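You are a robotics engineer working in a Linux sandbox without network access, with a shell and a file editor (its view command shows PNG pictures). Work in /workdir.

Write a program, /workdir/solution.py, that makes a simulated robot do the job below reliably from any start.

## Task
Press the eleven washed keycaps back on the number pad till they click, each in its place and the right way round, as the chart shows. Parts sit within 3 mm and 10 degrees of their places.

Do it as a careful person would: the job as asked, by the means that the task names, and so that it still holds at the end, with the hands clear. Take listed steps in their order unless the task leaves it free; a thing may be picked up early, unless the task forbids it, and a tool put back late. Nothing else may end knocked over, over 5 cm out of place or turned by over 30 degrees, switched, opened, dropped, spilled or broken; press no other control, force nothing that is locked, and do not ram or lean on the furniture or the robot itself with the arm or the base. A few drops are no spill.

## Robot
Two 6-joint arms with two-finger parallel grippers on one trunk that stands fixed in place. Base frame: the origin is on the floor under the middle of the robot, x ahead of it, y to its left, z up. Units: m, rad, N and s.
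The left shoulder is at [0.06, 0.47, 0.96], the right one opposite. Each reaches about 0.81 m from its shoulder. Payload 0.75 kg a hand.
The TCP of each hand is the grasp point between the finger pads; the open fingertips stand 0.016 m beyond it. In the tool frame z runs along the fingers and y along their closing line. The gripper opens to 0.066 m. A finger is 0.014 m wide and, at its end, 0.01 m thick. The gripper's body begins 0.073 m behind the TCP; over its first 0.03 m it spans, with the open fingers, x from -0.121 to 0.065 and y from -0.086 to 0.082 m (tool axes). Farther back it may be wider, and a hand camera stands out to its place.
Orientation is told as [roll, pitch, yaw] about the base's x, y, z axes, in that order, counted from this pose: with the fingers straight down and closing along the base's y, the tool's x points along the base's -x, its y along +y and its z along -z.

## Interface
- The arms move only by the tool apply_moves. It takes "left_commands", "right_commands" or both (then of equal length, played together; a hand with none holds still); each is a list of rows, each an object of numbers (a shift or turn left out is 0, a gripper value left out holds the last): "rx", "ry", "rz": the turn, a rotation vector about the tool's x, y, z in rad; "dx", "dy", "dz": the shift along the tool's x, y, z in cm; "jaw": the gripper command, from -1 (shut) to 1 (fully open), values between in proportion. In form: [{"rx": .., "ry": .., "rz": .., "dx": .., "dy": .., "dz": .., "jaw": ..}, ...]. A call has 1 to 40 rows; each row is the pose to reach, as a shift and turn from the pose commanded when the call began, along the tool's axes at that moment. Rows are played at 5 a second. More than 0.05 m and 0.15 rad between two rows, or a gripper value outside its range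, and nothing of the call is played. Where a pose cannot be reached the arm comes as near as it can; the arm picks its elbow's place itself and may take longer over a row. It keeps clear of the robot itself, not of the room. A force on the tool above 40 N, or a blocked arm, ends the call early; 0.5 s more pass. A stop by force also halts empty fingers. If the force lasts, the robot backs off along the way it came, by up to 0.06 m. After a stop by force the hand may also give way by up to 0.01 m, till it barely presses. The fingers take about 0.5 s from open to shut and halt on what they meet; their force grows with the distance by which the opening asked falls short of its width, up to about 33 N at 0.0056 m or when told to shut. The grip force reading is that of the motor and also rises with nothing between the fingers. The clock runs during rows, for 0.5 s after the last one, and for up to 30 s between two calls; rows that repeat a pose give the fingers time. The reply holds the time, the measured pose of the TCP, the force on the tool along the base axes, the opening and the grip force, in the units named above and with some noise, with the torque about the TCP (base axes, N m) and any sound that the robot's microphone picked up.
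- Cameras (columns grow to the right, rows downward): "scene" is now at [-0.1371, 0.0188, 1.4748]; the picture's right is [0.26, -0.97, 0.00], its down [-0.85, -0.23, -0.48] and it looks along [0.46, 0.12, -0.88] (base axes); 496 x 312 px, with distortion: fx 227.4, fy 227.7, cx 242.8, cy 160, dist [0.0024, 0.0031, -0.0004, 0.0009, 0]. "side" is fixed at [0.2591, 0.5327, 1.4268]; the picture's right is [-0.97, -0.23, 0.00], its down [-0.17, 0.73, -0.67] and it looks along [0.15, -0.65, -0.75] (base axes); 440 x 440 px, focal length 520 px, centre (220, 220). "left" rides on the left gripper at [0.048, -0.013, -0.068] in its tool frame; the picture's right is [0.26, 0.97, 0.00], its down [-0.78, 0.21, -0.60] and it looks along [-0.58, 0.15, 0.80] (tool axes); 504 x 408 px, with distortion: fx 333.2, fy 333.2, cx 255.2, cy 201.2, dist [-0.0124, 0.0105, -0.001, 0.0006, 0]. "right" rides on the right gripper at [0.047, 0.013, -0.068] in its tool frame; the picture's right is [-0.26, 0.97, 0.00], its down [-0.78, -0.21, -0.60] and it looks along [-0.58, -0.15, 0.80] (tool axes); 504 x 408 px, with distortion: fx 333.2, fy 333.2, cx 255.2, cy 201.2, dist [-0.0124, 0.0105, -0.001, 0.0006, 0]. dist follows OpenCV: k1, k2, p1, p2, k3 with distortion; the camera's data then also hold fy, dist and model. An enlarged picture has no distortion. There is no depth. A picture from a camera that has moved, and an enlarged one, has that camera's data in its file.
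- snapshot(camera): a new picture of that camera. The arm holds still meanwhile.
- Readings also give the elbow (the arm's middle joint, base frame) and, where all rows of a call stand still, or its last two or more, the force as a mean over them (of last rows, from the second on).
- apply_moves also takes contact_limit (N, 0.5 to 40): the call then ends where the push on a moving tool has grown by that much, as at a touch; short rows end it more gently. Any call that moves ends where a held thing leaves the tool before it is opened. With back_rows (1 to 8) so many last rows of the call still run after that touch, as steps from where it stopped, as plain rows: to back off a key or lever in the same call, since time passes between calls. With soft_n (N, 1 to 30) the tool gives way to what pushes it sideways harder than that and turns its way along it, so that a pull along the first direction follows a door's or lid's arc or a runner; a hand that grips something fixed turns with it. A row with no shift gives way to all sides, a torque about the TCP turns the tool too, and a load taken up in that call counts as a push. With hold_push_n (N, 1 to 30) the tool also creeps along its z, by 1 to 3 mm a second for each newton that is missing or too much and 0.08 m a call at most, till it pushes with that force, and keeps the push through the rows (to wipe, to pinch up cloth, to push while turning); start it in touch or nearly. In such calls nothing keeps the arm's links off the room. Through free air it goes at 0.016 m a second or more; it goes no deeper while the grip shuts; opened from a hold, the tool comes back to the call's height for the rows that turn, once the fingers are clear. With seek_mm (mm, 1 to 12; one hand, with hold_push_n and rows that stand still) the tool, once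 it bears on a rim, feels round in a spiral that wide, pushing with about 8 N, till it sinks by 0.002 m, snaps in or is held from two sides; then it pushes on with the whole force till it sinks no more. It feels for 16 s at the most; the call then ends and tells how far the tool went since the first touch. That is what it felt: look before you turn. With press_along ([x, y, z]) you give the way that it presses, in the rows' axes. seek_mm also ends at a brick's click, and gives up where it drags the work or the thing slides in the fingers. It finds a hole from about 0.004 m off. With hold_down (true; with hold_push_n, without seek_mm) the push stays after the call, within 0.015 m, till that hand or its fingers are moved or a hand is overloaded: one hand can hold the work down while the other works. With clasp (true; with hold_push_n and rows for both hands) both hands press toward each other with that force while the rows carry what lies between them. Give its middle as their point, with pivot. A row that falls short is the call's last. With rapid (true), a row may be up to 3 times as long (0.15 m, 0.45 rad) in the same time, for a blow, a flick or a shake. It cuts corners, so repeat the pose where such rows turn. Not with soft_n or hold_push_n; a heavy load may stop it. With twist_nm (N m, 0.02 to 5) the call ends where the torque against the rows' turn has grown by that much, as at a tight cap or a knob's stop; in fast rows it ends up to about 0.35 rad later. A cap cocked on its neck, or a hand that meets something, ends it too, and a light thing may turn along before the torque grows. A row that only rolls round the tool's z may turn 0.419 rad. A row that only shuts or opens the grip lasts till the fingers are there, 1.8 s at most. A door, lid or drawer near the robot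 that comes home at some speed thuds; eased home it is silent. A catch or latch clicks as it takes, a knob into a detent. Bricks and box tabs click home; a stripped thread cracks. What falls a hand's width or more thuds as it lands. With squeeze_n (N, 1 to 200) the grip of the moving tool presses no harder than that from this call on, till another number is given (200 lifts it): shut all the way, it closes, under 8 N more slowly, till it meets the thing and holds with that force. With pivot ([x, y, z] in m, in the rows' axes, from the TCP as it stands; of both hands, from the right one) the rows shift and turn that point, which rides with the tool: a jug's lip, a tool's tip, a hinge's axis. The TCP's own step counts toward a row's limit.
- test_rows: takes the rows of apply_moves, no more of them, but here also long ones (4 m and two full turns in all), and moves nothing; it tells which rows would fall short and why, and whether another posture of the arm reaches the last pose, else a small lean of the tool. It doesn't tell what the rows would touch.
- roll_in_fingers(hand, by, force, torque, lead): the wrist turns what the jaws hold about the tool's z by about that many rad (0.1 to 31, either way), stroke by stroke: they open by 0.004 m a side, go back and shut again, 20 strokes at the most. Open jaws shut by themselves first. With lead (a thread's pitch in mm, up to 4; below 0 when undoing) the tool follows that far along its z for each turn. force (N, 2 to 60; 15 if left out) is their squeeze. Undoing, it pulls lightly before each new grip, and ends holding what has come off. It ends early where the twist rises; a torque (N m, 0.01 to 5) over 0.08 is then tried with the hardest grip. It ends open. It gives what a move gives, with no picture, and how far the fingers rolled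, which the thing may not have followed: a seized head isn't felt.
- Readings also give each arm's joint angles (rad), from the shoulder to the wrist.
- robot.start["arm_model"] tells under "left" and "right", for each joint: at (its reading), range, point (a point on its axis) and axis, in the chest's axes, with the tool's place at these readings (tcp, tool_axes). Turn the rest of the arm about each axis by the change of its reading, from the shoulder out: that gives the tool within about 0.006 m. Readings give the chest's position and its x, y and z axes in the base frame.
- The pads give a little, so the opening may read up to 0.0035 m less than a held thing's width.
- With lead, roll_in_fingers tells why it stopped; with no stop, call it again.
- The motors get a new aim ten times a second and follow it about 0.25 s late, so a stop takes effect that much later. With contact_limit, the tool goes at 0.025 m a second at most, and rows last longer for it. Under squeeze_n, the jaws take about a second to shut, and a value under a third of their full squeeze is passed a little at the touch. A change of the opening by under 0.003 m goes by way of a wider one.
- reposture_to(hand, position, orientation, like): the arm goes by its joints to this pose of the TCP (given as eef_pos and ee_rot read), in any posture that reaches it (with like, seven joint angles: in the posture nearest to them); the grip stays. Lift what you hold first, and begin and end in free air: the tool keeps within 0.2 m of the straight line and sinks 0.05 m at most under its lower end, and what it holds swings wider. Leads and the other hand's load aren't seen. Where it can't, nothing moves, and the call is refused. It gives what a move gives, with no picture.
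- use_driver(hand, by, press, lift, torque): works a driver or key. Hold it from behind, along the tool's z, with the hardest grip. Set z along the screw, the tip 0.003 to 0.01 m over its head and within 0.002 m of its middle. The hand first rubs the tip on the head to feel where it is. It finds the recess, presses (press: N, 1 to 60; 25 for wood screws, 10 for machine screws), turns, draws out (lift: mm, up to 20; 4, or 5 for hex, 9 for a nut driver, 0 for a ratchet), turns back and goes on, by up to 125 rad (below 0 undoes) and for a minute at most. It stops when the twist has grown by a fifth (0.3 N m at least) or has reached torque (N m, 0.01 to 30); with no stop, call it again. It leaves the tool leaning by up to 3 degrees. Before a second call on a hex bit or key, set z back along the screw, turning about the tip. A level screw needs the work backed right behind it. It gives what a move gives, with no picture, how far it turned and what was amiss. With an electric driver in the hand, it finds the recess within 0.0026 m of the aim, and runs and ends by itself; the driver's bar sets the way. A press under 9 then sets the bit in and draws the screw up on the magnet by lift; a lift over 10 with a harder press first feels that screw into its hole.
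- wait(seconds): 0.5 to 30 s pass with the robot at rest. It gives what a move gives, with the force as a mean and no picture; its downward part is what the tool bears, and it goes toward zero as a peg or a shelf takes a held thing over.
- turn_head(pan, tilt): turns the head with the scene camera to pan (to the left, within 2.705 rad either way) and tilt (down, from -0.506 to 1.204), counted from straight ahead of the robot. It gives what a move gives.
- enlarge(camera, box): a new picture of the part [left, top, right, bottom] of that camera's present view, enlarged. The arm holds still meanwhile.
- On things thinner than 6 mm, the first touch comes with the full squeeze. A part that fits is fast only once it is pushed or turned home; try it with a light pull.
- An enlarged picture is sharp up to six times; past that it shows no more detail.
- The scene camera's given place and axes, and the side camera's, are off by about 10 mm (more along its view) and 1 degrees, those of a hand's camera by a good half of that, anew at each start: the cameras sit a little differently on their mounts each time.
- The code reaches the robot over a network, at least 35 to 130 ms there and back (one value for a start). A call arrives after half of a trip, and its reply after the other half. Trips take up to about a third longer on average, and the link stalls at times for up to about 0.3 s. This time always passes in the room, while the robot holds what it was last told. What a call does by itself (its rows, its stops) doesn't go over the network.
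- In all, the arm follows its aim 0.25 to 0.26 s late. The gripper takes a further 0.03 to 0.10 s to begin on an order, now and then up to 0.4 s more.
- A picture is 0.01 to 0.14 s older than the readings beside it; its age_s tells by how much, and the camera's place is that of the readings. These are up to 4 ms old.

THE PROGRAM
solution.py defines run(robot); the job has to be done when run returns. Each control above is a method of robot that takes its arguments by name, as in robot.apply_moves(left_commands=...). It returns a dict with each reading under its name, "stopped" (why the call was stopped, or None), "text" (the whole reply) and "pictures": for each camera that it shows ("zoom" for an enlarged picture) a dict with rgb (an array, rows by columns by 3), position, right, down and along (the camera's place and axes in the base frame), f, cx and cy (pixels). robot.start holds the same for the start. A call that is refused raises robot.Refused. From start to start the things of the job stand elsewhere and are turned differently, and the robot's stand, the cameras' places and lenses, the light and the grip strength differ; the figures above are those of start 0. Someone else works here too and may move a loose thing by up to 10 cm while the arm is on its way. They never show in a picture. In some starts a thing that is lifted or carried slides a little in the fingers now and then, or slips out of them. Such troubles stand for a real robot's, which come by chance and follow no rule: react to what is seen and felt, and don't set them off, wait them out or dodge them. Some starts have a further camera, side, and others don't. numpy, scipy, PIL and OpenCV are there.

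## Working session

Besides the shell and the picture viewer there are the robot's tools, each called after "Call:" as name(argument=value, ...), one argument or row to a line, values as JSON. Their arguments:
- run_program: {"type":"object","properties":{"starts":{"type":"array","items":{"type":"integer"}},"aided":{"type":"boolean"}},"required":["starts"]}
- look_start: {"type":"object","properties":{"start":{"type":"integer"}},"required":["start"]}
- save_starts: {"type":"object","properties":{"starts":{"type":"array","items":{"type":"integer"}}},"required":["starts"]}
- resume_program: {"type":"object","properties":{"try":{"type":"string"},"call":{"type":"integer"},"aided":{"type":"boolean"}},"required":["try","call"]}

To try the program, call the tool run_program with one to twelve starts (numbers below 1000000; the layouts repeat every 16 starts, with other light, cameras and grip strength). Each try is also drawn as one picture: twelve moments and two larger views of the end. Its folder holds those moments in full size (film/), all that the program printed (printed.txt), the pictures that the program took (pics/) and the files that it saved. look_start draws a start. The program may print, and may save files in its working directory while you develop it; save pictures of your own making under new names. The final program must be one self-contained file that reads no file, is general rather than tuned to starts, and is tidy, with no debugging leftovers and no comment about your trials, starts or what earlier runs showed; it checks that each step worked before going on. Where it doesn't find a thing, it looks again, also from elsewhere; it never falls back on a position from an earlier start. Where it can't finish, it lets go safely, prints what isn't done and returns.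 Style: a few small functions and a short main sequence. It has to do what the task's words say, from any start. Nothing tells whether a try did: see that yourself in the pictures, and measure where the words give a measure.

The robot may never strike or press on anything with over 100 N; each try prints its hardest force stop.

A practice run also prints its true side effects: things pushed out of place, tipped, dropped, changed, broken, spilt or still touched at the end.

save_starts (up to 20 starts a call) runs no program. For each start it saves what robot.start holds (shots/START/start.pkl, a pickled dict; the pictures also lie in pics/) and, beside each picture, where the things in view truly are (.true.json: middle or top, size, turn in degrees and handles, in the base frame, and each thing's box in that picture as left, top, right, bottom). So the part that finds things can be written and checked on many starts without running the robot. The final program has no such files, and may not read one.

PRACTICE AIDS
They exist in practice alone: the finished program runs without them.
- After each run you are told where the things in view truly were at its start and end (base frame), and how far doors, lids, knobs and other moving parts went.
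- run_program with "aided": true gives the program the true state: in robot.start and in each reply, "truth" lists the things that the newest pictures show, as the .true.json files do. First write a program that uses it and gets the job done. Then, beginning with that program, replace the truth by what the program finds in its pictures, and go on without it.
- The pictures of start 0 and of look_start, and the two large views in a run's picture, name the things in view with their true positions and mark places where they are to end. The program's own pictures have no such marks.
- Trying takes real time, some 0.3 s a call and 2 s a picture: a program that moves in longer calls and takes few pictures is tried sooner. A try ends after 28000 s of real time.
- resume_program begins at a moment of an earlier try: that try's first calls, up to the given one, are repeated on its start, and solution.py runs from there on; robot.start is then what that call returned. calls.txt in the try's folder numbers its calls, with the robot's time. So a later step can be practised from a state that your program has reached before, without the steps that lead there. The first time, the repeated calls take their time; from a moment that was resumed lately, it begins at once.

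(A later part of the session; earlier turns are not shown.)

```bash
cd /workdir; cat src/30_vision.py; head -c 1500 src/15_legends.py
```

```text
# ---------------------------------------------------------------- pictures

def blur(image, sigma):
    return cv2.GaussianBlur(image, (0, 0), sigma)


def disc(size):
    return cv2.getStructuringElement(cv2.MORPH_ELLIPSE, (int(size) | 1,) * 2)


def shrunk(image, count):
    return cv2.resize(image, (count, count), interpolation=cv2.INTER_AREA)


def dark_marks(patch, size):
    """How much darker each point is than its surroundings, for strokes under `size` samples wide."""
    ground = cv2.morphologyEx(patch, cv2.MORPH_CLOSE, disc(size))
    return (ground - patch) / (ground + 8)


def light_marks(patch, size):
    ground = cv2.morphologyEx(patch, cv2.MORPH_OPEN, disc(size))
    return (patch - ground) / (ground + 8)


def read_legends():
    sheet = cv2.imdecode(np.frombuffer(base64.b64decode(LEGEND_SHEET), np.uint8), 0)
    return {name: np.float32(tile[::-1] > 0) for name, tile in zip(SEATS, np.split(sheet, len(SEATS)))}


INK = read_legends()
MISMATCH = None, None, 0.


def legend(name, count):
    """A key's legend on count x count samples over 14 mm, with y growing with the row."""
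    return shrunk(INK[name], count)


def grid(middle, half, count):
    """count x count points that cover a level square."""
    steps = (np.arange(count) + .5) * 2 * half / count - half
    x, y = np.meshgrid(steps, steps)
    return np.dstack([x, y, 0 * x]) + middle


class View:
    """One picture without distortion. Its methods take a thing's pose in the camera's frame."""

    def __init__(self, picture):
        rgb = picture['rgb'].astype(np.float32)
        self.gray = rgb.mean(2)
        self.red = (rgb[..., 0] - rgb[..., 1:].mean(2)) / (rgb.sum(2) + 40)
        self.clear = np.ones_like(self.gray)
        self.focal, self.centre = picture['f'], np.array([picture['cx'], picture['cy']])
        self.read = camera_pose(picture)

    def pixels(self, pose, points):
        points = carry(pose, points)
        return self.centre + self.focal * points[..., :2] / np.maximum(points[..., 2:], 1)

    def sample(self, image, pixels):
        pixels = pixels.astype(np.float32)
        return cv2.remap(image, pixels[..., 0], pixels[..., 1], cv2.INTER_LINEAR)

    def hide(self, pose, corners):
        """Marks what a convex body covers."""
        hull = cv2.convexHull(np.int32(self.pixels(pose, corners).clip(-3e4, 3e4)))
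        cv2.fillConvexPoly(self.clear, hull, 0)

    def flat(self, image, pose, points):
        """The image at a grid of points, and where these are in plain sight."""
        pixels = self.pixels(pose, points)
        return self.sample(image, pixels), self.sample(self.clear, pixels) > .99


def camera_pose(picture):
    axes = np.array([picture[axis] for axis in ('right', 'down', 'along')]).T
    return frame(Rotation.from_matrix(axes).as_matrix(), 1000 * np.array(picture['position']))


def slides(pose, points):
    """How far points seem to move within their level plane for each part of a small twist."""
    ray = points - inv(pose)[:3, 3]
    moves = np.concatenate([np.cross(np.eye(3), points[:, None]), np.eye(3) + 0 * points[:, None]], 1)
    return (moves[..., :2] - moves[..., 2:] * (ray[:, None, :2] / ray[:, None, 2:])).transpose(0, 2, 1)


def legend_terms(view, pose, name, middle, soft):
    """Compares a legend with the picture: (Jacobian, residual, likeness), or None if it is hidden."""
    count = 35 if soft > .45 else 70
    step = 14 / count
    points = grid(middle, 7, count)
    patch, clear = view.flat(view.gray, pose, grid(middle, 7, 140))
    patch, clear = shrunk(patch, 70), shrunk(np.float32(clear), count) > .99
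    patch = shrunk(light_marks(patch, 15) if name in FIXED else dark_marks(patch, 19), count)
    clear &= np.abs(points - middle).max(2) < 6.5
    pixel = norm(carry(pose, middle)) / view.focal
    ink = blur(legend(name, count), .7 * pixel / step + .1)
    if (ink * clear).sum() < .45 * ink.sum():
        return None
    weight = blur(np.float32(clear), soft / step) + 1e-6
    patch, ink = (blur(image * clear, soft / step) / weight for image in (patch, ink))
    slope = np.dstack(np.gradient(ink, step)[::-1])[clear]
    patch, ink, points = patch[clear], ink[clear], points[clear]
    shading = np.c_[np.ones(len(ink)), (points - middle)[:, :2]]
    jacobian = -np.einsum('ni,nij->nj', slope, slides(pose, points))
    columns = np.c_[patch, ink, jacobian]
    columns -= shading @ np.linalg.lstsq(shading, columns, rcond=None)[0]
    patch, ink, jacobian = columns[:, 0], columns[:, 1], columns[:, 2:]
    likeness = patch @ ink / (norm(patch) * norm(ink) + 1e-9)
    if likeness < .3:
        return MISMATCH
    residual = patch * (ink @ ink) / (patch @ ink) - ink
    trust = 1 / (1 + (residual / (3 * np.median(np.abs(residual)) + .15)) ** 2)
    gain = np.sqrt(trust) * step / (.08 + .25 * pixel + 1.5 * (1 - likeness))
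    return jacobian * gain[:, None], residual * gain, likeness


def stem_terms(view, pose, name, covered, soft):
    """Compares the middle of a bare red stem with the picture, as legend_terms does."""
    middle = SEATS[name] + STEM_MIDDLE
    ray = inv(pose)[:3, 3] - middle
    path = middle + np.outer(np.linspace(-1, 9, 11), ray / ray[2])
    for key in covered:
        if (np.abs(path - SEATS[key])[:, :2] < half_size(key) + 2.5 - .17 * np.arange(11)[:, None]).all(1).any():
            return None
    points = grid(middle, 8, 64)
    patch, clear = view.flat(view.red, pose, points)
    count, labels, stats, _ = cv2.connectedComponentsWithStats(np.uint8(blur(patch, 1) > .1))
    if not clear[20:44, 20:44].all():
        return None
    if count < 2:
        return MISMATCH
    blob = labels == 1 + stats[1:, 4].argmax()
    rim = cv2.dilate(np.uint8(blob), disc(5)) > 0
    if not 7 < blob.sum() / 16 < 20 + 25 * norm(ray[:2]) / ray[2] or not clear[rim].all():
        return None
    sigma = .12 + .25 * norm(ray) / view.focal + soft / 4
    offset = (points[blob].mean(0) - middle)[:2]
    return slides(pose, middle[None])[0] / sigma, offset / sigma, 1 - norm(offset) / (4 + 8 * soft)


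def fit_pose(marks, guess, doubt, start=None):
    """Refines a pose on the marks that marks(pose, soft) reports.

    Gives the pose, its covariance and the likeness of each mark that was in sight.
    """
    prior = inv(doubt)
    pose = guess if start is None else start
    for soft, least in zip((1., .8, .6, .5, .3, .2, .2, .2), (.3, .4, .5, .6, .6, .65, .7, .7)):
        terms = {name: term for name, term in marks(pose, soft).items() if term}
        good = [term for term in terms.values() if term[2] > least]
        known = prior + sum(jacobian.T @ jacobian for jacobian, _, _ in good)
        pull = sum(jacobian.T @ residual for jacobian, residual, _ in good)
        pose = pose @ twist(np.linalg.solve(known, pull - prior @ untwist(inv(guess) @ pose)))
    return pose, inv(known), {name: term[2] for name, term in terms.items()}


def fit_cap(view, name, guess, doubt, start=None):
    pose, doubt, seen = fit_pose(
        lambda pose, soft: {name: legend_terms(view, pose, name, np.zeros(3), soft)}, guess, doubt, start)
    return pose, doubt, seen.get(name, 0.)


def fit_pad(view, seated, guess, doubt, start=None):
    covered = FIXED + list(seated)
    return fit_pose(lambda pose, soft: {
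        name: legend_terms(view, pose, name, SEATS[name], soft) if name in covered
        else stem_terms(view, pose, name, covered, soft) for name in SEATS}, guess, doubt, start)


def peak(scores):
    row, column = np.unravel_index(scores.argmax(), scores.shape)
    return scores[row, column], row, column


def search_caps(view, pose, reach, names, yaws, step):
    """Looks for legends in the plane of `pose`: (likeness, name, pose) for each place, best first."""
    size = round(14 / step)
    margin = size // 6
    count = 2 * round(reach / step) + size + 2 * margin
    step = 14 / size
    points = grid(np.zeros(3), count * step / 2, count)
    shrink = step * view.focal / norm(pose[:3, 3])
    patch, clear = view.flat(blur(view.gray, .4 * shrink), pose, points)
    marks = dark_marks(patch, 4 / step) * cv2.erode(np.uint8(clear), disc(3))
    marks += np.float32(np.indices(marks.shape).sum(0) % 2) * .04
    trials, scores = [], []
    for name in names:
        tile = np.pad(blur(legend(name, size), .6), margin)
        for yaw in yaws:
            turn = cv2.getRotationMatrix2D(((len(tile) - 1) / 2,) * 2, -np.degrees(yaw), 1)
            score = cv2.matchTemplate(marks, cv2.warpAffine(tile, turn, tile.shape), cv2.TM_CCOEFF_NORMED)
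            trials.append((name, yaw))
            scores.append(score.astype(np.float16))
    scores = np.array(scores)
    best, found = scores.max(0).astype(np.float32), []
    while best.max() > .5:
        score, row, column = peak(best)
        name, yaw = trials[scores[:, row, column].argmax()]
        place = points[row, column] + np.array([1, 1, 0]) * (len(tile) - 1) * step / 2
        found.append((score, name, pose @ level(place, yaw)))
        cv2.circle(best, (int(column), int(row)), round(12 / step), 0, -1)
    return found


def red_clusters(view):
    """Rays of the camera toward the places that show the most small red spots."""
    spots = blur(np.clip((view.red - blur(view.red, 3) - .01) / .03, 0, 1), 12)
    for _ in range(3):
        _, row, column = peak(spots)
        cv2.circle(spots, (int(column), int(row)), 45, 0, -1)
        yield np.r_[((column, row) - view.centre) / view.focal, 1]


def search_pad(view, pose, reach, seated, yaws):
    """Looks for the pad's stems and legends around `pose`: (marks that agree, pose)."""
    count, rim = 2 * round(reach), 60
    points = grid(np.zeros(3), count / 2 + rim, count + 2 * rim)
    shrink = .4 * view.focal / norm(pose[:3, 3]) + .01
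    red, clear = view.flat(blur(view.red, shrink), pose, points + STEM_MIDDLE)
    stems = blur(np.clip((red - blur(red, 5)) / .08, 0, 1) * clear, 1.3)
    gray, clear = view.flat(blur(view.gray, shrink), pose, points)
    clear = cv2.erode(np.uint8(clear), disc(5))
    light = blur(np.clip(light_marks(gray, 5) / .5, 0, 1) * clear, 1.5) * .7
    dark = blur(np.clip(dark_marks(gray, 5) / .3, 0, 1) * clear, 2.)
    best = 0, pose
    for yaw in yaws:
        total = np.zeros((count, count), np.float32)
        for name, seat in SEATS.items():
            x, y, _ = np.round(carry(level(np.zeros(3), yaw), seat)).astype(int) + rim
            total += (light if name in FIXED else dark if name in seated else stems)[y:y + count, x:x + count]
        score, row, column = peak(total)
        if score > best[0]:
            best = score, pose @ level(points[row + rim, column + rim], yaw)
    return best


def finger_outline(view, pose, width, edges=None):
    """Points on the outline of both fingertips, their outward normals and the edges they lie on."""
    corners = view.pixels(pose, np.vstack([finger_corners(width, side, 22) for side in (1, -1)]))
    if edges is None:
        hulls = [first + cv2.convexHull(np.float32(corners[first:first + 8]), returnPoints=False).ravel()
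                 for first in (0, 8)]
        edges = np.array([(a, b, part) for hull in hulls for a, b in zip(hull, np.roll(hull, -1))
                          if min(a % 8, b % 8) < 4 and a // 2 != b // 2 for part in np.linspace(.1, .9, 9)])
    first, last = corners[edges[:, 0].astype(int)], corners[edges[:, 1].astype(int)]
    along = (last - first) / norm(last - first, axis=1)[:, None]
    return first + edges[:, 2:] * (last - first), along[:, ::-1] * (1, -1), edges


def fit_fingers(views, guess):
    """The hand's pose in its camera's frame, from (view, opening) pairs that show the dark fingers."""
    def contrast(pose, reach):
        total = 0
        for view, width in views:
            points, normals, _ = finger_outline(view, pose, width)
            outer, inner = view.sample(view.gray, np.stack([points + reach * normals, points - reach * normals]))
            total += np.clip((outer - inner) / (outer + inner + 20), -.25, .25).mean()
        return total / len(views)

    pose = guess
    for step, span in ((3, 5), (1, 2)):
        steps = step * (np.indices((2 * span + 1,) * 3).reshape(3, -1).T - span)
        pose = max((pose @ shift(*offset) for offset in steps), key=lambda trial: contrast(trial, 3 * step))
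    prior = inv(spread(.4, 10))
    for reach in (6, 4, 3, 2, 2):
        known, pull = prior.copy(), -prior @ untwist(inv(guess) @ pose)
        for view, width in views:
            points, normals, edges = finger_outline(view, pose, width)
            offsets = np.arange(-reach, reach + .1, .25)
            rise = np.gradient(view.sample(blur(view.gray, .7), points[:, None] + normals[:, None] * offsets[:, None]), axis=1)
            top = np.maximum(rise - .6 * rise.max(1, keepdims=True), 0) + 1e-9
            residual = top @ offsets / top.sum(1)
            weight = np.clip(rise.max(1) - 1, 0, 1) / (1 + (4 * residual / reach) ** 2) / .6 ** 2
            jacobian = np.stack([((finger_outline(view, pose @ twist(nudge), width, edges)[0] - points) * normals).sum(1)
                                 for nudge in 1e-4 * np.eye(6)], 1) / 1e-4
            known += jacobian.T @ (jacobian * weight[:, None])
            pull += jacobian.T @ (residual * weight)
        pose = pose @ twist(np.linalg.solve(known, pull))
    return pose, contrast(pose, 2)


# What is printed on the keys: a one-bit PNG with one 14 mm tile a key, in the order of SEATS.
LEGEND_SHEET = """
iVBORw0KGgoAAAANSUhEUgAAAKgAAAsoAQAAAABAh9g7AAASvUlEQVR42u1dv4/kyHX+is1bUsB4mla0weKasnNjHPkECDs8w4H+
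BDsxBvY/cAYcjAH5unRQIMCwdYAiAwY0jpTKmYLDiXe+YJ1YkzmyzF0soAEMC9z1AmavOP0csH/Uj4/d5PTM/rp6wc3OuzePrGLV
q/e9evUKCPQKSElHZfdrZP1Abv9qU+Ba3GullFJFj2xFuAVKwtX0ISJErwLjRj3vuyTcmMqmaKmGhnAzqiFHPbgni3XnOA3WOzXY
Y5jojXq+G5ONN51jctMeDS3hZj2yDeHmVLbYdNn+Fm/m6/7+VUA5VO9k25F79cYYLptuu3evbLbt3hvOzXzb6XtljU4f9TT6KW72
vqpPdrDeaO/H3KchHmX7BIe1OL0zq7w8UEP2dqw4gbZ0ZNnTdZ9NgD99I77bqcakmmqcrhlT4FxJnfyomVdKKmPyRUiRxfpZhMzQ
ED+L8WefPEH8JDVk008/x9UX0Xn6k9aavhVQQUN/x3wH3TEzPFnLChY/faaMyRxtpnbNV0jDWMWOjfrWY6iVrFK6s6q77Vns2lA1
vH+rG38LhYy8WQ1BCUDhgdVn3aCq9e8Z3KZ4aP3svuZEmqR8H+eJNIbscrUKtWjs/m3LGuU1LsPUDRRoD80M78r094k/eQwoHzvN
RaSmoNfz4iPqVMWAoTiyXJjC4WaWe2+D6MzhFjssV+r5mK0ScdCXAl6Idm2pEqkwEx+/XaC2W7rTb0xkeciqJ0C7cWxfp8ckB/rg
Hj5e9mFp7WsQ+1uaqCPzELZGbiCXaLNmZs5I6WaFTEQqbyVDuwk0bNcsZ+3dfGRjEq1lry0fOoIxVJ963EsAF+zVpCIgicy3yeY/
JveIBkFmIuK3uG9mLRSbQxVO3XmhgAtcuqNjxwzwsOkKBrOxTmzU0mxcZEx2GTfWC4fbDp4X2R3Nt/pWkKURrRiDeSNjqHt/l4iY
YNicsd7sboGCztgcJybsXVnaFuKOEgEmwmNtIHOeRdVK2uLK6mZjzpNpOBERPya23Exxy+PX7vjpHFsRsvTylVcyfBlclVGkSjPo
+fpWyF/TmGN6xLi/UzBu+4Rxm3r4O9SKyjaHtU0xbm4uyIaGKvNmi2Q0pv7Do3JrQzf2I6nV95bey5wuIf7MShqj131kGyJPgQK9
JmQ5MdzU7Qw4MtzULfeEuNWdp1tRvOnZs3uWCbGQpefmZJZJs/1fTZFlMWgeC/WrAck8v1oBL58z+3Al2uVGQIVyY2ojIwZYUbw5
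dT3zuB9ZNi6O7bNcS+Kvp7us3EAv/rZsqn7jrH2DqH//eCBXgfrVHAlrhmZQ4ITg7txHwkqkU
```

```bash
cd /workdir; cat src/40_arm.py src/50_world.py src/55_moving.py
```

```text
# ---------------------------------------------------------------- arms

JOINTS = [0, 1, 3, 4, 5, 6]
NEARLY_STRAIGHT = .3
FINGERTIPS = shift(2.7, 0, 16)
# How far a joint's command must lead its angle to turn it down or up (rad), and its stiffness (N mm/rad).
LEADS = np.array([[-5.5, 5.5], [-35, -7], [-15, -3.5], [-3, 3], [-2.5, 2.5], [-7, 7]]) / 1000
STIFFNESS = np.array([43, 265, 227, 10, 37, 10]) * 1000.


class Setback(Exception):
    """A step did not work out."""


class Arm:
    """One arm with its hand camera. Poses are those of the fingertips as they truly stand."""

    def __init__(self, robot, side):
        self.robot, self.side = robot, side
        start, model = robot.start, robot.start['arm_model'][side]
        chest = frame(np.array(start['chest axes']).T, 1000 * np.array(start['chest position']))
        axes = np.array(model['axis'])[JOINTS] @ chest[:3, :3].T
        self.axes = axes / norm(axes, axis=1)[:, None]
        self.points = carry(chest, 1000 * np.array(model['point'])[JOINTS])
        self.rest, self.limits = np.array(model['at'])[JOINTS], np.array(model['range'])[JOINTS]
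        self.rest_pose = chest @ frame(Rotation.from_matrix(np.array(model['tool_axes']).T).as_matrix(),
                                       1000 * np.array(model['tcp']))
        self.clicks = 0
        self.take(start)
        self.mount = inv(self.read) @ camera_pose(start['pictures'][side])
        self.in_camera = inv(self.mount) @ FINGERTIPS
        self.errors = np.zeros(12)
        self.command, self.leads = self.angles + LEADS.mean(1), LEADS.copy()
        self.unsure, self.holding, self.held = 1., None, None

    def take(self, reply):
        """Notes the readings of a reply."""
        turn = Rotation.from_euler('xyz', reply[self.side + '_ee_rot']).as_matrix() @ DOWN
        self.read = frame(turn, 1000 * np.array(reply[self.side + '_eef_pos']))
        self.angles = self.solve(self.read)
        self.width = 1000 * reply[self.side + '_width']
        self.force = np.array(reply[self.side + '_ft_force'])
        self.clicks += sum('snap' in line or 'click' in line for line in reply['text'].split('\n') if line.startswith('heard'))
        self.reply = reply

    def chain(self, angles):
        """The TCP's pose at these joint angles, and each joint's twist about the base's origin."""
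        pose, twists = np.eye(4), []
        for axis, point, angle in zip(self.axes, self.points, angles - self.rest):
            twists.append(np.r_[pose[:3, :3] @ axis, pose[:3, :3] @ point + pose[:3, 3]])
            turn = rotation(axis * angle)
            pose = pose @ frame(turn, point - turn @ point)
        twists = np.array(twists)
        return pose @ self.rest_pose, np.c_[twists[:, :3], np.cross(twists[:, 3:], twists[:, :3])].T

    def solve(self, goal):
        """The joint angles, elbow up, that put the TCP at `goal`; the arm is straight if that is too far."""
        axes, motion = self.axes, goal @ inv(self.rest_pose)
        shoulder, elbow, wrist = self.points[[1, 2, 4]]
        upper, fore, out = elbow - shoulder, wrist - elbow, carry(motion, wrist) - shoulder
        bend = np.arccos(min(1, (out @ out - upper @ upper - fore @ fore) / (2 * norm(upper) * norm(fore))))
        bend -= angle_about(axes[2], upper, fore)
        swing = angle_about(axes[0], upper + fore, out)
        dip = angle_about(axes[1], upper + rotation(axes[2] * bend) @ fore, out @ rotation(axes[0] * swing))
        left = (rotation(axes[0] * swing) @ rotation(axes[1] * (dip + bend))).T @ motion[:3, :3]
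        roll = angle_about(axes[3], axes[5], left @ axes[5])
        left = rotation(-axes[3] * roll) @ left
        pitch = angle_about(axes[4], axes[5], left @ axes[5])
        spin = angle_about(axes[5], axes[4], rotation(-axes[4] * pitch) @ left @ axes[4])
        return wrapped(self.rest + (swing, dip, bend, roll, pitch, spin))

    def truly(self, read):
        """Where the fingertips stand when the TCP reads so, in about the present posture."""
        bend = inv(self.chain(self.angles)[0]) @ self.chain(self.angles + self.errors[:6])[0]
        return read @ bend @ FINGERTIPS @ twist(self.errors[6:])

    @property
    def pose(self):
        return self.truly(self.read)

    def posture(self, pose):
        """The joint readings that put the fingertips at `pose`, or None if it is out of reach."""
        angles = self.solve(pose @ inv(FINGERTIPS @ twist(self.errors[6:]))) - self.errors[:6]
        inside = (angles > self.limits[:, 0] + .04).all() and (angles < self.limits[:, 1] - .04).all()
        return angles if inside and min(angles[2], angles[4]) > NEARLY_STRAIGHT else None

    def play(self, commands, width=None, **options):
        """Commands a list of joint angles, one a row, and raises if the arm is stopped."""
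        steps, last = [], self.command
        for angles in commands:
            change = untwist(inv(self.chain(last)[0]) @ self.chain(angles)[0])
            count = int(max(norm(change[:3]) / .14, norm(change[3:]) / 42)) + 1
            steps += [last + (angles - last) * part / count for part in range(1, count + 1)]
            last = angles
        for first in range(0, len(steps), 20):
            base, rows = inv(self.chain(self.command)[0]), []
            for angles in steps[first:first + 20]:
                row = untwist(base @ self.chain(angles)[0]) * (1, 1, 1, .1, .1, .1)
                rows.append(dict(zip(('rx', 'ry', 'rz', 'dx', 'dy', 'dz'), row.round(6).tolist())))
                if width is not None:
                    rows[-1]['jaw'] = float(np.clip(2 * width / OPEN - 1, -1, 1))
            self.take(self.robot.apply_moves(**{self.side + '_commands': rows}, **options))
            self.command = self.angles if self.reply['stopped'] else angles
            if self.reply['stopped']:
                raise Setback(self.reply['stopped'])

    def reset(self, angles):
        """Commands a posture outright, where rows would count from a command that is not known."""
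        self.command = self.led(angles, 0)
        pose = self.chain(self.command)[0]
        self.take(self.robot.reposture_to(
            hand=self.side, position=(pose[:3, 3] / 1000).tolist(), like=np.insert(angles, 2, 0).tolist(),
            orientation=Rotation.from_matrix(pose[:3, :3] @ DOWN).as_euler('xyz').tolist()))

    def led(self, angles, way):
        """The command that brings the joints to `angles` when they turn that way, or holds them there."""
        return angles + self.leads.mean(1) + np.ptp(self.leads, axis=1) / 2 * np.clip(way / 5e-4, -1, 1)

    def line(self, start, goal, pace):
        """Postures that take the TCP straight from one posture to another, `pace` mm a row."""
        here, there = self.chain(start)[0], self.chain(goal)[0]
        turn = max(norm(untwist(inv(here) @ there)[:3]), *np.abs(goal - start))
        count = int(max(norm(there[:3, 3] - here[:3, 3]) / pace, turn / .12)) + 1
        path = []
        for part in np.arange(1, count) / count:
            angles = start + part * (goal - start)
            pose = frame(self.chain(angles)[0][:3, :3], here[:3, 3] + part * (there - here)[:3, 3])
            straight = self.solve(pose)
            path.append(straight if straight[2] > NEARLY_STRAIGHT and abs(straight[5] - angles[5]) < 1 else angles)
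        return path + [goal]

    def follow(self, postures, pace=25, width=None):
        """Goes through postures on straight lines, and ends in the middle of the joints' slack, where they don't creep."""
        commands, last = [], self.angles
        for posture in postures:
            for n, angles in enumerate(self.line(last, posture, pace)):
                commands += [self.led(last, angles - last)] * (n == 0) + [self.led(angles, angles - last)]
                last = angles
        self.play(commands + commands[-1:] * 2 + [self.led(last, 0)], width)

    def reach(self, pose):
        angles = self.posture(pose)
        if angles is None:
            raise Setback('out of reach')
        return angles

    def move(self, *poses, pace=25, width=None):
        """Goes to within a few mm of each pose in turn."""
        self.follow([self.reach(pose) for pose in poses], pace, width)

    def jacobian(self, angles):
        """How the fingertips move with each joint."""
        pose, twists = self.chain(angles + self.errors[:6])
        return twists[3:] + np.cross(twists[:3].T, (pose @ FINGERTIPS)[:3, 3]).T

    def run_up(self, angles, drop):
        """A turn of every joint that, in sum, lowers the fingertips by `drop`."""
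        way = np.array([3, 0, 10, 0, 0, 10]) / 1000 * min(1, drop / 4)
        jacobian = self.jacobian(angles)
        way[[1, 3, 4]] = np.linalg.solve(jacobian[:, [1, 3, 4]], (0, 0, -drop) - jacobian @ way)
        return way

    def lower_to(self, pose, drop=5, pace=25, width=None):
        """Comes down onto a pose, always with the same run-up, so that friction takes the same toll."""
        angles = self.reach(pose)
        self.unsure += min(1, 3 * np.abs(angles - self.angles).max()) + .05
        self.follow([angles - self.run_up(angles, drop), angles], pace, width)
        self.unsure /= 1 + self.unsure
        self.leads += self.unsure * (angles - self.angles).clip(-.008, .008)[:, None]
        return pose[:3, 3] - self.pose[:3, 3]

    def settle(self, pose, within, tries=8, **options):
        """Lowers the fingertips onto a pose until the readings show them there."""
        for attempt in range(tries):
            if norm(self.lower_to(pose, **options) * (1, 1, .6)) < within * (1 + .1 * attempt):
                return True
        return False

    def push(self, pose, force):
        """Bears down with about that many newtons on what stands at `pose`."""
        angles = self.reach(pose)
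        self.play([self.led(angles, self.run_up(angles, 5)) - self.jacobian(angles)[2] * force / STIFFNESS] * 2)

    def grip(self, width, squeeze=200):
        self.play([self.command], width, squeeze_n=squeeze)

    def look(self, points=None, zoom=6):
        """A picture of these points of the room, or of all that the camera sees."""
        whole = self.robot.start['pictures'][self.side]
        size = np.array(whole['rgb'].shape[1::-1])
        box = np.r_[0, 0, size]
        if points is not None:
            seen = carry(self.in_camera @ inv(self.pose), points)
            pixels = ((whole['cx'], whole['cy']) + whole['f'] * seen[:, :2] / np.maximum(seen[:, 2:], 1)).clip(0, size)
            half = size / 2 * np.clip((np.ptp(pixels, axis=0) / size).max(), 1 / zoom, 1)
            middle = np.clip((pixels.min(0) + pixels.max(0)) / 2, half, size - half)
            box = np.r_[middle - half, middle + half]
        view = View(self.robot.enlarge(camera=self.side, box=[round(edge) for edge in box])['pictures']['zoom'])
        self.read = view.read @ inv(self.mount)
        for side in (1, -1):
            view.hide(self.in_camera, finger_corners(self.width - .8, side, 55) + (0, 0, .4))
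        return view

    def camera(self, view):
        """Where the camera truly stood for a picture that has just been taken."""
        return self.truly(view.read @ inv(self.mount)) @ inv(self.in_camera)


# ---------------------------------------------------------------- what is where

DECK_FRONT, DECK_TOP = 180., 845.


class World:
    """A Kalman filter over the arms' errors, the bench's height and the places of the things on it."""

    def __init__(self, arms, bench):
        self.arms = arms
        self.slots = {name: slice(25 + 3 * n, 28 + 3 * n) for n, name in enumerate(['pad'] + CAPS)}
        self.state = np.zeros(25 + 3 * len(self.slots))
        self.state[24] = bench
        errors = np.r_[np.radians([1.5, 1, 1, 2.5, 2, 2.5, .4, .4, .4]), 1, .5, .5]
        self.doubt = np.diag(np.r_[errors, errors, 30, np.ones(3 * len(self.slots))] ** 2)
        self.last = {}
        for n, arm in enumerate(arms):
            arm.errors = self.state[12 * n:12 * n + 12]
            self.last[arm] = arm.angles
        self.known, self.seated = set(), set()
        self.places, self.failures = [], []

    @property
    def bench(self):
        return self.state[24]

    def pose(self, name):
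        yaw, x, y = self.state[self.slots[name]]
        return level((x, y, self.bench + (PAD_HEIGHT if name == 'pad' else CAP_HEIGHT)), yaw)

    def put(self, name, pose):
        """Starts afresh with a thing at about this pose."""
        slot = self.slots[name]
        self.state[slot] = yaw_of(pose), *pose[:2, 3]
        self.doubt[slot], self.doubt[:, slot] = 0, 0
        self.doubt[slot, slot] = np.diag([.2, 15, 15]) ** 2
        self.known.add(name)
        self.places += list(rectangle(pose @ shift(*PAD_MIDDLE), PAD_HALF)[:, :2]) if name == 'pad' else [pose[:2, 3]]

    def nudge(self, name):
        """Allows for a thing having been pushed a little."""
        slot = self.slots[name]
        self.doubt[slot, slot] += np.diag([.02, 2, 2]) ** 2

    def expect(self, arm, view, name):
        """A thing's pose in the camera's frame, its covariance, and how it depends on the state."""
        first = 12 * self.arms.index(arm)
        joints = range(first, first + 6)
        self.doubt[joints, joints] += (.002 * np.abs(arm.angles - self.last[arm]).max()) ** 2
        self.last[arm] = arm.angles
        pose, camera = self.pose(name), arm.camera(view)
        effect = np.zeros((6, len(self.state)))
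        effect[:, joints] = -adjoint(inv(pose)) @ arm.chain(arm.angles + arm.errors[:6])[1]
        effect[:, first + 6:first + 12] = -adjoint(inv(pose) @ camera @ arm.in_camera)
        effect[5, 24] = 1
        effect[2:5, self.slots[name]] = np.block([[1, np.zeros(2)], [np.zeros((2, 1)), pose[:2, :2].T]])
        return inv(camera) @ pose, effect @ self.doubt @ effect.T + spread(.2, .3), effect

    def learn(self, expected, pose, doubt):
        guess, prior, effect = expected
        gain = self.doubt @ effect.T @ inv(prior)
        self.state += gain @ untwist(inv(guess) @ pose)
        self.doubt -= gain @ (prior - doubt) @ gain.T

    def heights(self, points, ignore=()):
        """How far points lie above the pad, the loose caps and the robot's deck."""
        tops = np.where(points[:, 0] < DECK_FRONT, DECK_TOP, -np.inf)
        for name in self.known - self.seated - set(ignore):
            pose = self.pose(name)
            middle, half = (PAD_MIDDLE, PAD_HALF) if name == 'pad' else (0, half_size(name))
            over = (np.abs(carry(inv(pose), points) - middle)[:, :2] < half + 2.5).all(1)
            tops[over] = np.maximum(tops[over], pose[2, 3])
        return points[:, 2] - tops

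    def trespass(self, points):
        """How deep points reach into what may stand around the caps: the chart behind, parts at the sides."""
        low, high = np.min(self.places, 0), np.max(self.places, 0)
        x, y, z = (points - (0, 0, self.bench)).T
        behind = np.minimum(x - high[0] - 25 - z / 2, 285 - z)
        beside = np.minimum(np.maximum(low[1] - y, y - high[1]) - 60, 88 - z)
        return max(0, behind.max()) + max(0, beside.max()) / 3


def surprise(expected, pose):
    """By how many standard deviations a pose differs from the expected one."""
    change = untwist(inv(expected[0]) @ pose)
    return np.sqrt(change @ np.linalg.solve(expected[1], change))


# ---------------------------------------------------------------- getting about

BODY = np.array(list(product(np.linspace(-124, 62, 8), np.linspace(-86, 86, 7), (-89, -119))))


def clash(world, pose, width, margin=0., ignore=()):
    """A cost for how badly the hand is in the way of things at this pose."""
    points = carry(pose, np.vstack([BODY, finger_points(width)]))
    deep = margin - world.heights(points, ignore).min()
    low = world.bench + 40 - points[:len(BODY), 2].min()
    return (deep > 0) * (6 + min(deep, 20)) + .3 * world.trespass(points) + .1 * max(low, 0) if deep > 0 \
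        else .3 * world.trespass(points) + .1 * max(low, 0)


def travel(world, arm, goal, height=50, width=None):
    """Goes up, across and down to `goal`, as low as is clear of everything."""
    routes = []
    for lift in (0, 15, 35, 60, 100, 150):
        ends = [arm.posture(at_height(pose, world.bench + height + lift)) for pose in (arm.pose, goal)]
        if any(angles is None for angles in ends):
            continue
        poses = [arm.chain(angles + arm.errors[:6])[0] @ FINGERTIPS for angles in arm.line(*ends, 20)]
        routes.append((max(clash(world, pose, max(arm.width, width or 0), 7, [arm.holding]) for pose in poses), lift, ends))
        if routes[-1][0] < .1:
            break
    if not routes:
        raise Setback('out of reach')
    postures, last = [], arm.angles
    for angles in min(routes, key=lambda route: route[0] + route[1] / 200)[2] + [arm.reach(goal)]:
        if np.abs(angles - last).max() > .002 or not postures and angles is not last:
            postures.append(angles)
        last = angles
    arm.follow(postures, width=width)


def parking(arm):
    return hand((280, np.sign(arm.points[0, 1]) * 420, 940), 0)


def make_room(world, arm):
    """Parks the other arm."""
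    for other in world.arms:
        if other is not arm and norm((other.pose - parking(other))[:3, 3]) > 40:
            travel(world, other, parking(other), width=OPEN)


def bearing(arm, point):
    return np.arctan2(*(point - arm.points[0])[1::-1])


def view_from(world, arm, point, distance, turn=0.):
    """Takes the hand's camera to about that distance from a point; tells whether it could."""
    for farther, part, lean in product((1, 1.3, 1.7), (1, .5, 0), (.15, -.1, -.3, -.5)):
        back = distance * farther
        pose = hand(point, bearing(arm, point) + turn * part, lean) @ shift(.34 * back - 45, 0, 84 - .94 * back)
        angles = arm.posture(pose)
        if angles is not None and angles[2] > .55 and clash(world, pose, OPEN, 25) < 1:
            make_room(world, arm)
            travel(world, arm, pose, width=OPEN)
            return True
    return False


def nearest_arm(world, point):
    return min(world.arms, key=lambda arm: norm(point - arm.points[1]) + .15 * norm(point - arm.pose[:3, 3]))
```

```bash
cd /workdir; cat src/60_looking.py src/70_planning.py src/80_skills.py
```

```text
# ---------------------------------------------------------------- looking

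def agrees(seen):
    """Whether enough of the pad's marks are where they should be."""
    good = sum(likeness > .75 for likeness in seen.values())
    return good >= max(4, .75 * len(seen))


def measure(world, arm, view, name, fit, start):
    """Fits a thing from `start` and, if fit(...) accepts it, learns from that. Gives its pose in the room."""
    for _ in range(2):
        expected = world.expect(arm, view, name)
        result = fit(expected[0], expected[1], start)
        if result is not None and surprise(expected, result[0]) < 5:
            world.learn(expected, *result)
            return arm.camera(view) @ result[0]
        result = fit(start, spread(4, 8), start)
        if result is None or tilt_of(arm.camera(view) @ result[0]) > .2:
            return None
        start = result[0]
        world.put(name, arm.camera(view) @ start)
    return None


def see_pad(world, arm, view=None, reaches=(8, 45)):
    """The pad's pose if it is about where it is expected, else None."""
    def fit(guess, doubt, start):
        pose, doubt, seen = fit_pad(view, world.seated, guess, doubt, start)
        return (pose, doubt) if agrees(seen) else None

    view = view or look_at_pad(world, arm)
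    for reach in reaches:
        guess = world.expect(arm, view, 'pad')[0]
        start = search_pad(view, guess, reach, world.seated, np.radians(np.arange(-reach, reach + 1, 2)))[1]
        pose = measure(world, arm, view, 'pad', fit, start)
        if pose is not None:
            return pose
    return None


def look_at_pad(world, arm):
    return arm.look(rectangle(world.pose('pad') @ shift(*PAD_MIDDLE), PAD_HALF + 2))


def measure_cap(world, arm, view, name, start, least):
    def fit(guess, doubt, start):
        pose, doubt, likeness = fit_cap(view, name, guess, doubt, start)
        return (pose, doubt) if likeness > least else None

    return measure(world, arm, view, name, fit, start)


def see_cap(world, arm, name):
    """A cap's pose if it stands about where it is expected, else None."""
    view = arm.look(rectangle(world.pose(name), (20, 20)))
    found = search_caps(view, world.expect(arm, view, name)[0], 16, [name], np.radians(np.arange(-15, 16, 5)), .45)
    return measure_cap(world, arm, view, name, found[0][2], .96) if found else None


def locate_cap(view, name, guess, reach=9):
    """A cap's pose near `guess`, which may be off by a tilt as well: (likeness, pose)."""
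    pose, _, likeness = fit_cap(view, name, guess, spread(5, 1.5))
    best = likeness, pose
    for tilt in ((0, 0), (.2, 0), (-.2, 0), (0, .2), (0, -.2)):
        if best[0] > .98:
            break
        for _, _, pose in search_caps(view, guess @ twist([*tilt, 0, 0, 0, 0]), reach, [name], (-.2, 0, .2), .4)[:1]:
            for _ in range(2):
                pose, _, likeness = fit_cap(view, name, guess, spread(12, 3), pose)
            best = max(best, (likeness, pose), key=lambda trial: trial[0])
    return best


def see_held(arm, view=None):
    """Notes how the cap sits between the fingers, and raises if it is gone."""
    view = view or arm.look(rectangle(arm.pose @ arm.held, (13, 13)))
    likeness, pose = locate_cap(view, arm.holding, arm.in_camera @ arm.held)
    if likeness < .85:
        raise Setback('the cap is not between the fingers')
    arm.held = inv(arm.in_camera) @ pose
    view.hide(pose, cap_corners(arm.holding) * 1.05)


def spot_caps(world, arm, point):
    """Looks around a point of the bench and notes the loose caps that stand there."""
    view = arm.look(rectangle(shift(*point), (85, 85)))
    names = [name for name in CAPS if name not in world.seated]
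    plane = inv(arm.camera(view)) @ shift(*point)
    for _, _, rough in search_caps(view, plane, 85, names, np.radians(np.arange(0, 360, 12)), .7)[:10]:
        trials = [search_caps(view, rough, 2, [name], np.radians(np.arange(0, 360, 12)), .5) for name in names]
        trials = sorted((trial[0] for trial in trials if trial), key=lambda trial: -trial[0])[:3]
        fits = [(name, *fit_cap(view, name, start, spread([1, 1, 8], [3, 3, 1.5]))) for _, name, start in trials]
        for name, pose, _, likeness in sorted(fits, key=lambda fit: -fit[3])[:1]:
            if likeness > .95:
                if name not in world.known:
                    world.put(name, arm.camera(view) @ pose)
                measure_cap(world, arm, view, name, pose, .95)


def find_caps(world, names, around, reach):
    """Looks over the bench, from `around` outward and then from other sides, till these caps are found."""
    world.known -= set(names)
    far = np.max(world.places, 0)[0] + 130
    for turn, offset in ((0, 0), (.7, 65)):
        points = [np.r_[around + (x, y), world.bench + CAP_HEIGHT] for x, y in product(np.arange(-390, 391, 130) + offset, repeat=2)]
        points = [point for point in points if norm(point[:2] - around) < reach and DECK_FRONT < point[0] < far]
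        while points and not world.known.issuperset(names):
            point = min(points, key=lambda point: norm(point[:2] - around) + .5 * min(
                norm((point - arm.pose[:3, 3])[:2]) for arm in world.arms))
            points = [other for other in points if other is not point]
            arm = nearest_arm(world, point)
            if view_from(world, arm, point, 270, turn):
                spot_caps(world, arm, point)


def spot_pad(arm, heights, seated):
    """The pad's pose by the arm's readings, if it is in sight with its key tops at one of these heights."""
    whole = arm.look()
    camera = arm.camera(whole)
    for ray in red_clusters(whole):
        ray = camera[:3, :3] @ ray
        planes = [shift(*(camera[:3, 3] + ray * (z - camera[2, 3]) / min(ray[2], -.2))) for z in heights]
        view = arm.look(rectangle(planes[len(planes) // 2], (80, 80)))
        planes = [inv(arm.camera(view)) @ plane for plane in planes]
        _, start = max((search_pad(view, plane, 40, seated, np.radians(np.arange(0, 360, 3))) for plane in planes),
                       key=lambda trial: trial[0])
        pose, _, seen = fit_pad(view, seated, start, spread(4, 15))
        if agrees(seen) and len(seen) > 10:
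            return arm.camera(view) @ pose
    return None


def find_pad(world, heights):
    """Looks for the pad from high above the bench, with either hand."""
    for (x, y, lean), arm in product(((380, 120, .2), (440, 60, 0), (280, 180, .3), (400, 280, 0)), world.arms):
        for other in world.arms:
            if other is not arm:
                other.move(at_height(parking(other), 1020))
        arm.move(hand((x, np.sign(arm.points[0, 1]) * y, 1020), 0, lean), width=OPEN)
        pose = spot_pad(arm, heights, world.seated)
        if pose is not None:
            return pose
    raise Setback('the pad is nowhere to be seen')


def find_fingers(world, arm):
    """Measures where the fingers are in the camera; the brightest of several pictures shows them on a light ground."""
    pad, views = world.pose('pad')[:3, 3], {}
    for count, (width, turn) in enumerate(((66, -.7), (66, 0), (42, 0), (42, .7), (66, .7), (42, -.7), (66, 0), (42, 0))):
        point = pad + (-30, np.sign(arm.points[0, 1]) * (130 - 25 * (count // 4)), 0)
        if count == 0 or count == 4:
            view_from(world, arm, point, 240)
            home = arm.pose
        arm.move(home @ twist([0, 0, turn, 0, 0, 0]), width=width)
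        view = arm.look()
        if width in views:
            view.gray = np.maximum(view.gray, views[width][0].gray)
        views[width] = view, arm.width
        if count % 4 == 3:
            pose, contrast = fit_fingers(list(views.values()), arm.in_camera)
            if contrast > .21:
                break
    arm.in_camera = pose


def calibrate(world, arm):
    """Learns the arm's errors from pictures of the pad."""
    find_fingers(world, arm)
    for distance, turn in ((210, 0), (170, 1.2), (140, -1.2)):
        if view_from(world, arm, carry(world.pose('pad'), PAD_MIDDLE), distance, turn):
            see_pad(world, arm, reaches=(45,))


# ---------------------------------------------------------------- planning

DEPTH, SQUEEZE = 9., 2.
LEANS = {0: 0, -16: .8, -23: 1.1, -30: 1.6, -40: 3.5, 16: 1.2, 23: 1.8}
RELAY = 4.
Option = namedtuple('Option', 'cost arm hold')


def hold_at(depth, yaw, lean):
    """The hand's pose on a cap, with the lowest part of the fingertips over the cap's middle."""
    return hand((0, 0, -depth), yaw, lean) @ shift(TIP * np.sign(lean), 0, 0)


def span(name, hold):
    """How wide the cap's foot is between the fingers."""
    return 2 * half_size(name) @ np.abs(hold[:2, 1])


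def options(world, name, skews=(0,)):
    return [Option(cost + .15 * abs(skew), arm, hold_at(DEPTH, np.radians(yaw + skew), np.radians(lean)))
            for arm, yaw, skew, (lean, cost) in product(world.arms, (0, 90, 180, 270), skews, LEANS.items())]


def strain(world, name, option, pose):
    """A cost for having a cap at `pose` in this hold."""
    pose = pose @ option.hold
    angles = option.arm.posture(pose)
    if angles is None:
        return np.inf
    tight = np.array([angles[1] - 1.08, .6 - angles[2], .5 - angles[4], abs(angles[5]) - 2.7, abs(angles[3]) - 1.2])
    failed = sum(3 for failure in world.failures if np.abs(inv(failure) @ pose - np.eye(4)).max(1) @ (1, 1, 1, 0) < 12
                 and norm((failure - pose)[:3, :3]) < .4)
    return 10 * tight.clip(0).sum() + clash(world, pose, span(name, option.hold) + 8, ignore=[name]) + failed


def ranked(world, name, candidates, pose):
    """The options that can have the cap at `pose`, with that cost added, best first."""
    costed = [option._replace(cost=option.cost + strain(world, name, option, pose)) for option in candidates]
    return sorted((option for option in costed if option.cost < np.inf), key=lambda option: option.cost)


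def release_height(world, name, hold):
    """How near to its seat the hand can take a cap before the fingers meet the keys around it."""
    tips = carry(hold, finger_points(span(name, hold) + 3, (0, 5))) + SEATS[name]
    floors = np.full(len(tips), -5.5)
    for key in FIXED + list(world.seated):
        floors[(np.abs(tips - SEATS[key])[:, :2] < half_size(key) - .5).all(1)] = .5
    return max(4., (floors - tips[:, 2]).max())


def free_spots(world, name):
    """Places on the bench, among those of the caps, where there is room to put one down."""
    hull = cv2.convexHull(np.float32(world.places))
    pad = carry(world.pose('pad'), PAD_MIDDLE)[:2]
    spots = [world.pose(name)[:2, 3]] + [pad + step for step in product(np.arange(-140, 141, 35.), repeat=2)]
    ring = carry(shift(0, 0, world.bench), np.array(list(product((-24, -12, 0, 12, 24), (-24, -12, 0, 12, 24), [0]))))
    return [spot for spot in spots if cv2.pointPolygonTest(hull, tuple(spot), False) >= 0
            and world.heights(ring + (*spot, 0), [name]).min() >= 0]


def plan(world, name):
    """How to take up a cap, and where to put it down on the way if one hold can't do it all (else None)."""
    here, seat = world.pose(name), world.pose('pad') @ shift(*SEATS[name]) @ shift(0, 0, DEPTH + 1)
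    placing = [option._replace(cost=option.cost + (release_height(world, name, option.hold) > 6) * (.5 + 3 * (name == '0')))
               for option in ranked(world, name, options(world, name), seat)]
    best = [(option.cost, option, None) for option in ranked(world, name, placing, here)[:1]]
    if best and best[0][0] < RELAY + min(option.cost for option in placing):
        return best[0][1:]
    fetching = ranked(world, name, options(world, name, (0,) if name == '0' and 0 else (0, -18, 18, -36, 36)), here)[:6]
    for spot, yaw in product(free_spots(world, name), np.radians(np.arange(0, 360, 30))):
        there = level((*spot, here[2, 3]), yaw)
        detour = RELAY + (norm(spot - here[:2, 3]) + norm(spot - seat[:2, 3])) / 200
        if best and fetching and placing and detour + fetching[0].cost + placing[0].cost > best[0][0]:
            continue
        for first in ranked(world, name, fetching, there)[:1]:
            for second in ranked(world, name, placing[:8], there)[:1]:
                best = sorted(best + [(detour + first.cost + second.cost, first, there)], key=lambda route: route[0])[:1]
    if not best:
        raise Setback('out of reach')
    return best[0][1:]


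# ---------------------------------------------------------------- handling

def sighted(pose):
    if pose is None:
        raise Moved('it is not where it was')
    return pose


class Moved(Setback):
    """A thing has to be looked for."""


def pick(world, name, option):
    """Takes a cap up lightly and near its foot: a hard grip would shoot it out by its sloping sides."""
    arm, hold = option.arm, option.hold
    make_room(world, arm)
    travel(world, arm, shift(0, 0, 40) @ world.pose(name) @ hold, width=span(name, hold) + 16)
    cap = sighted(see_cap(world, arm, name))
    arm.settle(shift(0, 0, DEPTH + 5) @ cap @ hold, 2.5, width=span(name, hold) + 8)
    cap = sighted(see_cap(world, arm, name))
    world.failures.append(cap @ hold)
    if not arm.settle(cap @ hold, 1., tries=6):
        raise Setback('the fingers do not get down beside the cap')
    arm.holding, arm.held = name, inv(arm.pose) @ cap
    arm.grip(0, SQUEEZE)
    for _ in range(4):
        width = arm.width
        arm.play([arm.command])
        if width - arm.width < .3:
            break
    see_held(arm)
    world.failures.pop()


def let_go(world, arm):
    arm.grip(arm.width + 5)
    name, arm.holding = arm.holding, None
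    arm.move(shift(0, 0, 20) @ arm.pose, pace=10)
    return name


def put_down(world, arm, there, hold):
    """Stands the held cap on the bench."""
    goal = there @ hold
    travel(world, arm, shift(0, 0, 10) @ goal, 42 if norm((goal - arm.pose)[:2, 3]) > 25 else 12)
    see_held(arm)
    foot = min(carry(goal @ arm.held, cap_corners(arm.holding))[:, 2].min(), carry(goal, finger_points(arm.width, [0]))[:, 2].min())
    arm.settle(shift(0, 0, world.bench + .7 - foot) @ goal, 2.5, tries=3)
    world.put(arm.holding, arm.pose @ arm.held)
    let_go(world, arm)


def aim(world, arm):
    """Looks at the held cap and the pad; gives the cap's seat."""
    view = look_at_pad(world, arm)
    see_held(arm, view)
    return sighted(see_pad(world, arm, view)) @ shift(*SEATS[arm.holding])


def set_on_stem(world, arm):
    """Lets the held cap go close over its stem."""
    name = arm.holding
    travel(world, arm, world.pose('pad') @ shift(*SEATS[name]) @ shift(0, 0, 24) @ inv(arm.held), 42)
    for attempt in range(6):
        seat = aim(world, arm)
        goal = seat @ shift(0, 0, release_height(world, name, inv(arm.held))) @ inv(arm.held)
        miss = untwist(inv(goal) @ arm.pose)
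        if attempt and norm((goal - arm.pose)[:3, 3] * (1, 1, .5)) < .8 + .1 * attempt and norm(miss[:3]) < .06:
            let_go(world, arm)
            return
        if attempt == 0:
            arm.lower_to(shift(0, 0, 5) @ goal)
        arm.settle(goal, .7, tries=5)
        world.nudge('pad')
    raise Setback('the cap does not come to rest over its stem')


def see_on_pad(world, arm, name):
    """The seat of a cap that has been let go there, and the cap's pose from that seat."""
    arm.grip(max(arm.width, 44))
    world.nudge('pad')
    view = look_at_pad(world, arm)
    view.clear, clear = view.clear.copy(), view.clear
    view.hide(world.expect(arm, view, 'pad')[0] @ shift(*SEATS[name]) @ shift(0, 0, 2), cap_corners(name))
    seat = sighted(see_pad(world, arm, view)) @ shift(*SEATS[name])
    view.clear = clear
    likeness, pose = locate_cap(view, name, inv(arm.camera(view)) @ seat @ shift(0, 0, 1))
    return seat, inv(seat) @ arm.camera(view) @ pose if likeness > .9 else None


def press(world, arm, seat, cap):
    """Presses a cap with the shut fingertips, harder and harder; tells whether it clicked."""
    turn = inv(seat) @ arm.pose
    hold = hold_at(0, yaw_of(turn) + np.pi, np.arcsin(turn[2, 0]) * (abs(turn[2, 0]) > .15))
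    arm.grip(0)
    arm.settle(seat @ shift(0, 0, cap[2, 3] + 3.5) @ hold, 1.2, tries=5)
    clicks = arm.clicks
    for force in (0, 5, 9, 13, 17, 21):
        arm.push(seat @ hold, force)
        if arm.clicks > clicks:
            break
    arm.move(seat @ shift(0, 0, 25) @ hold)
    return arm.clicks > clicks
```

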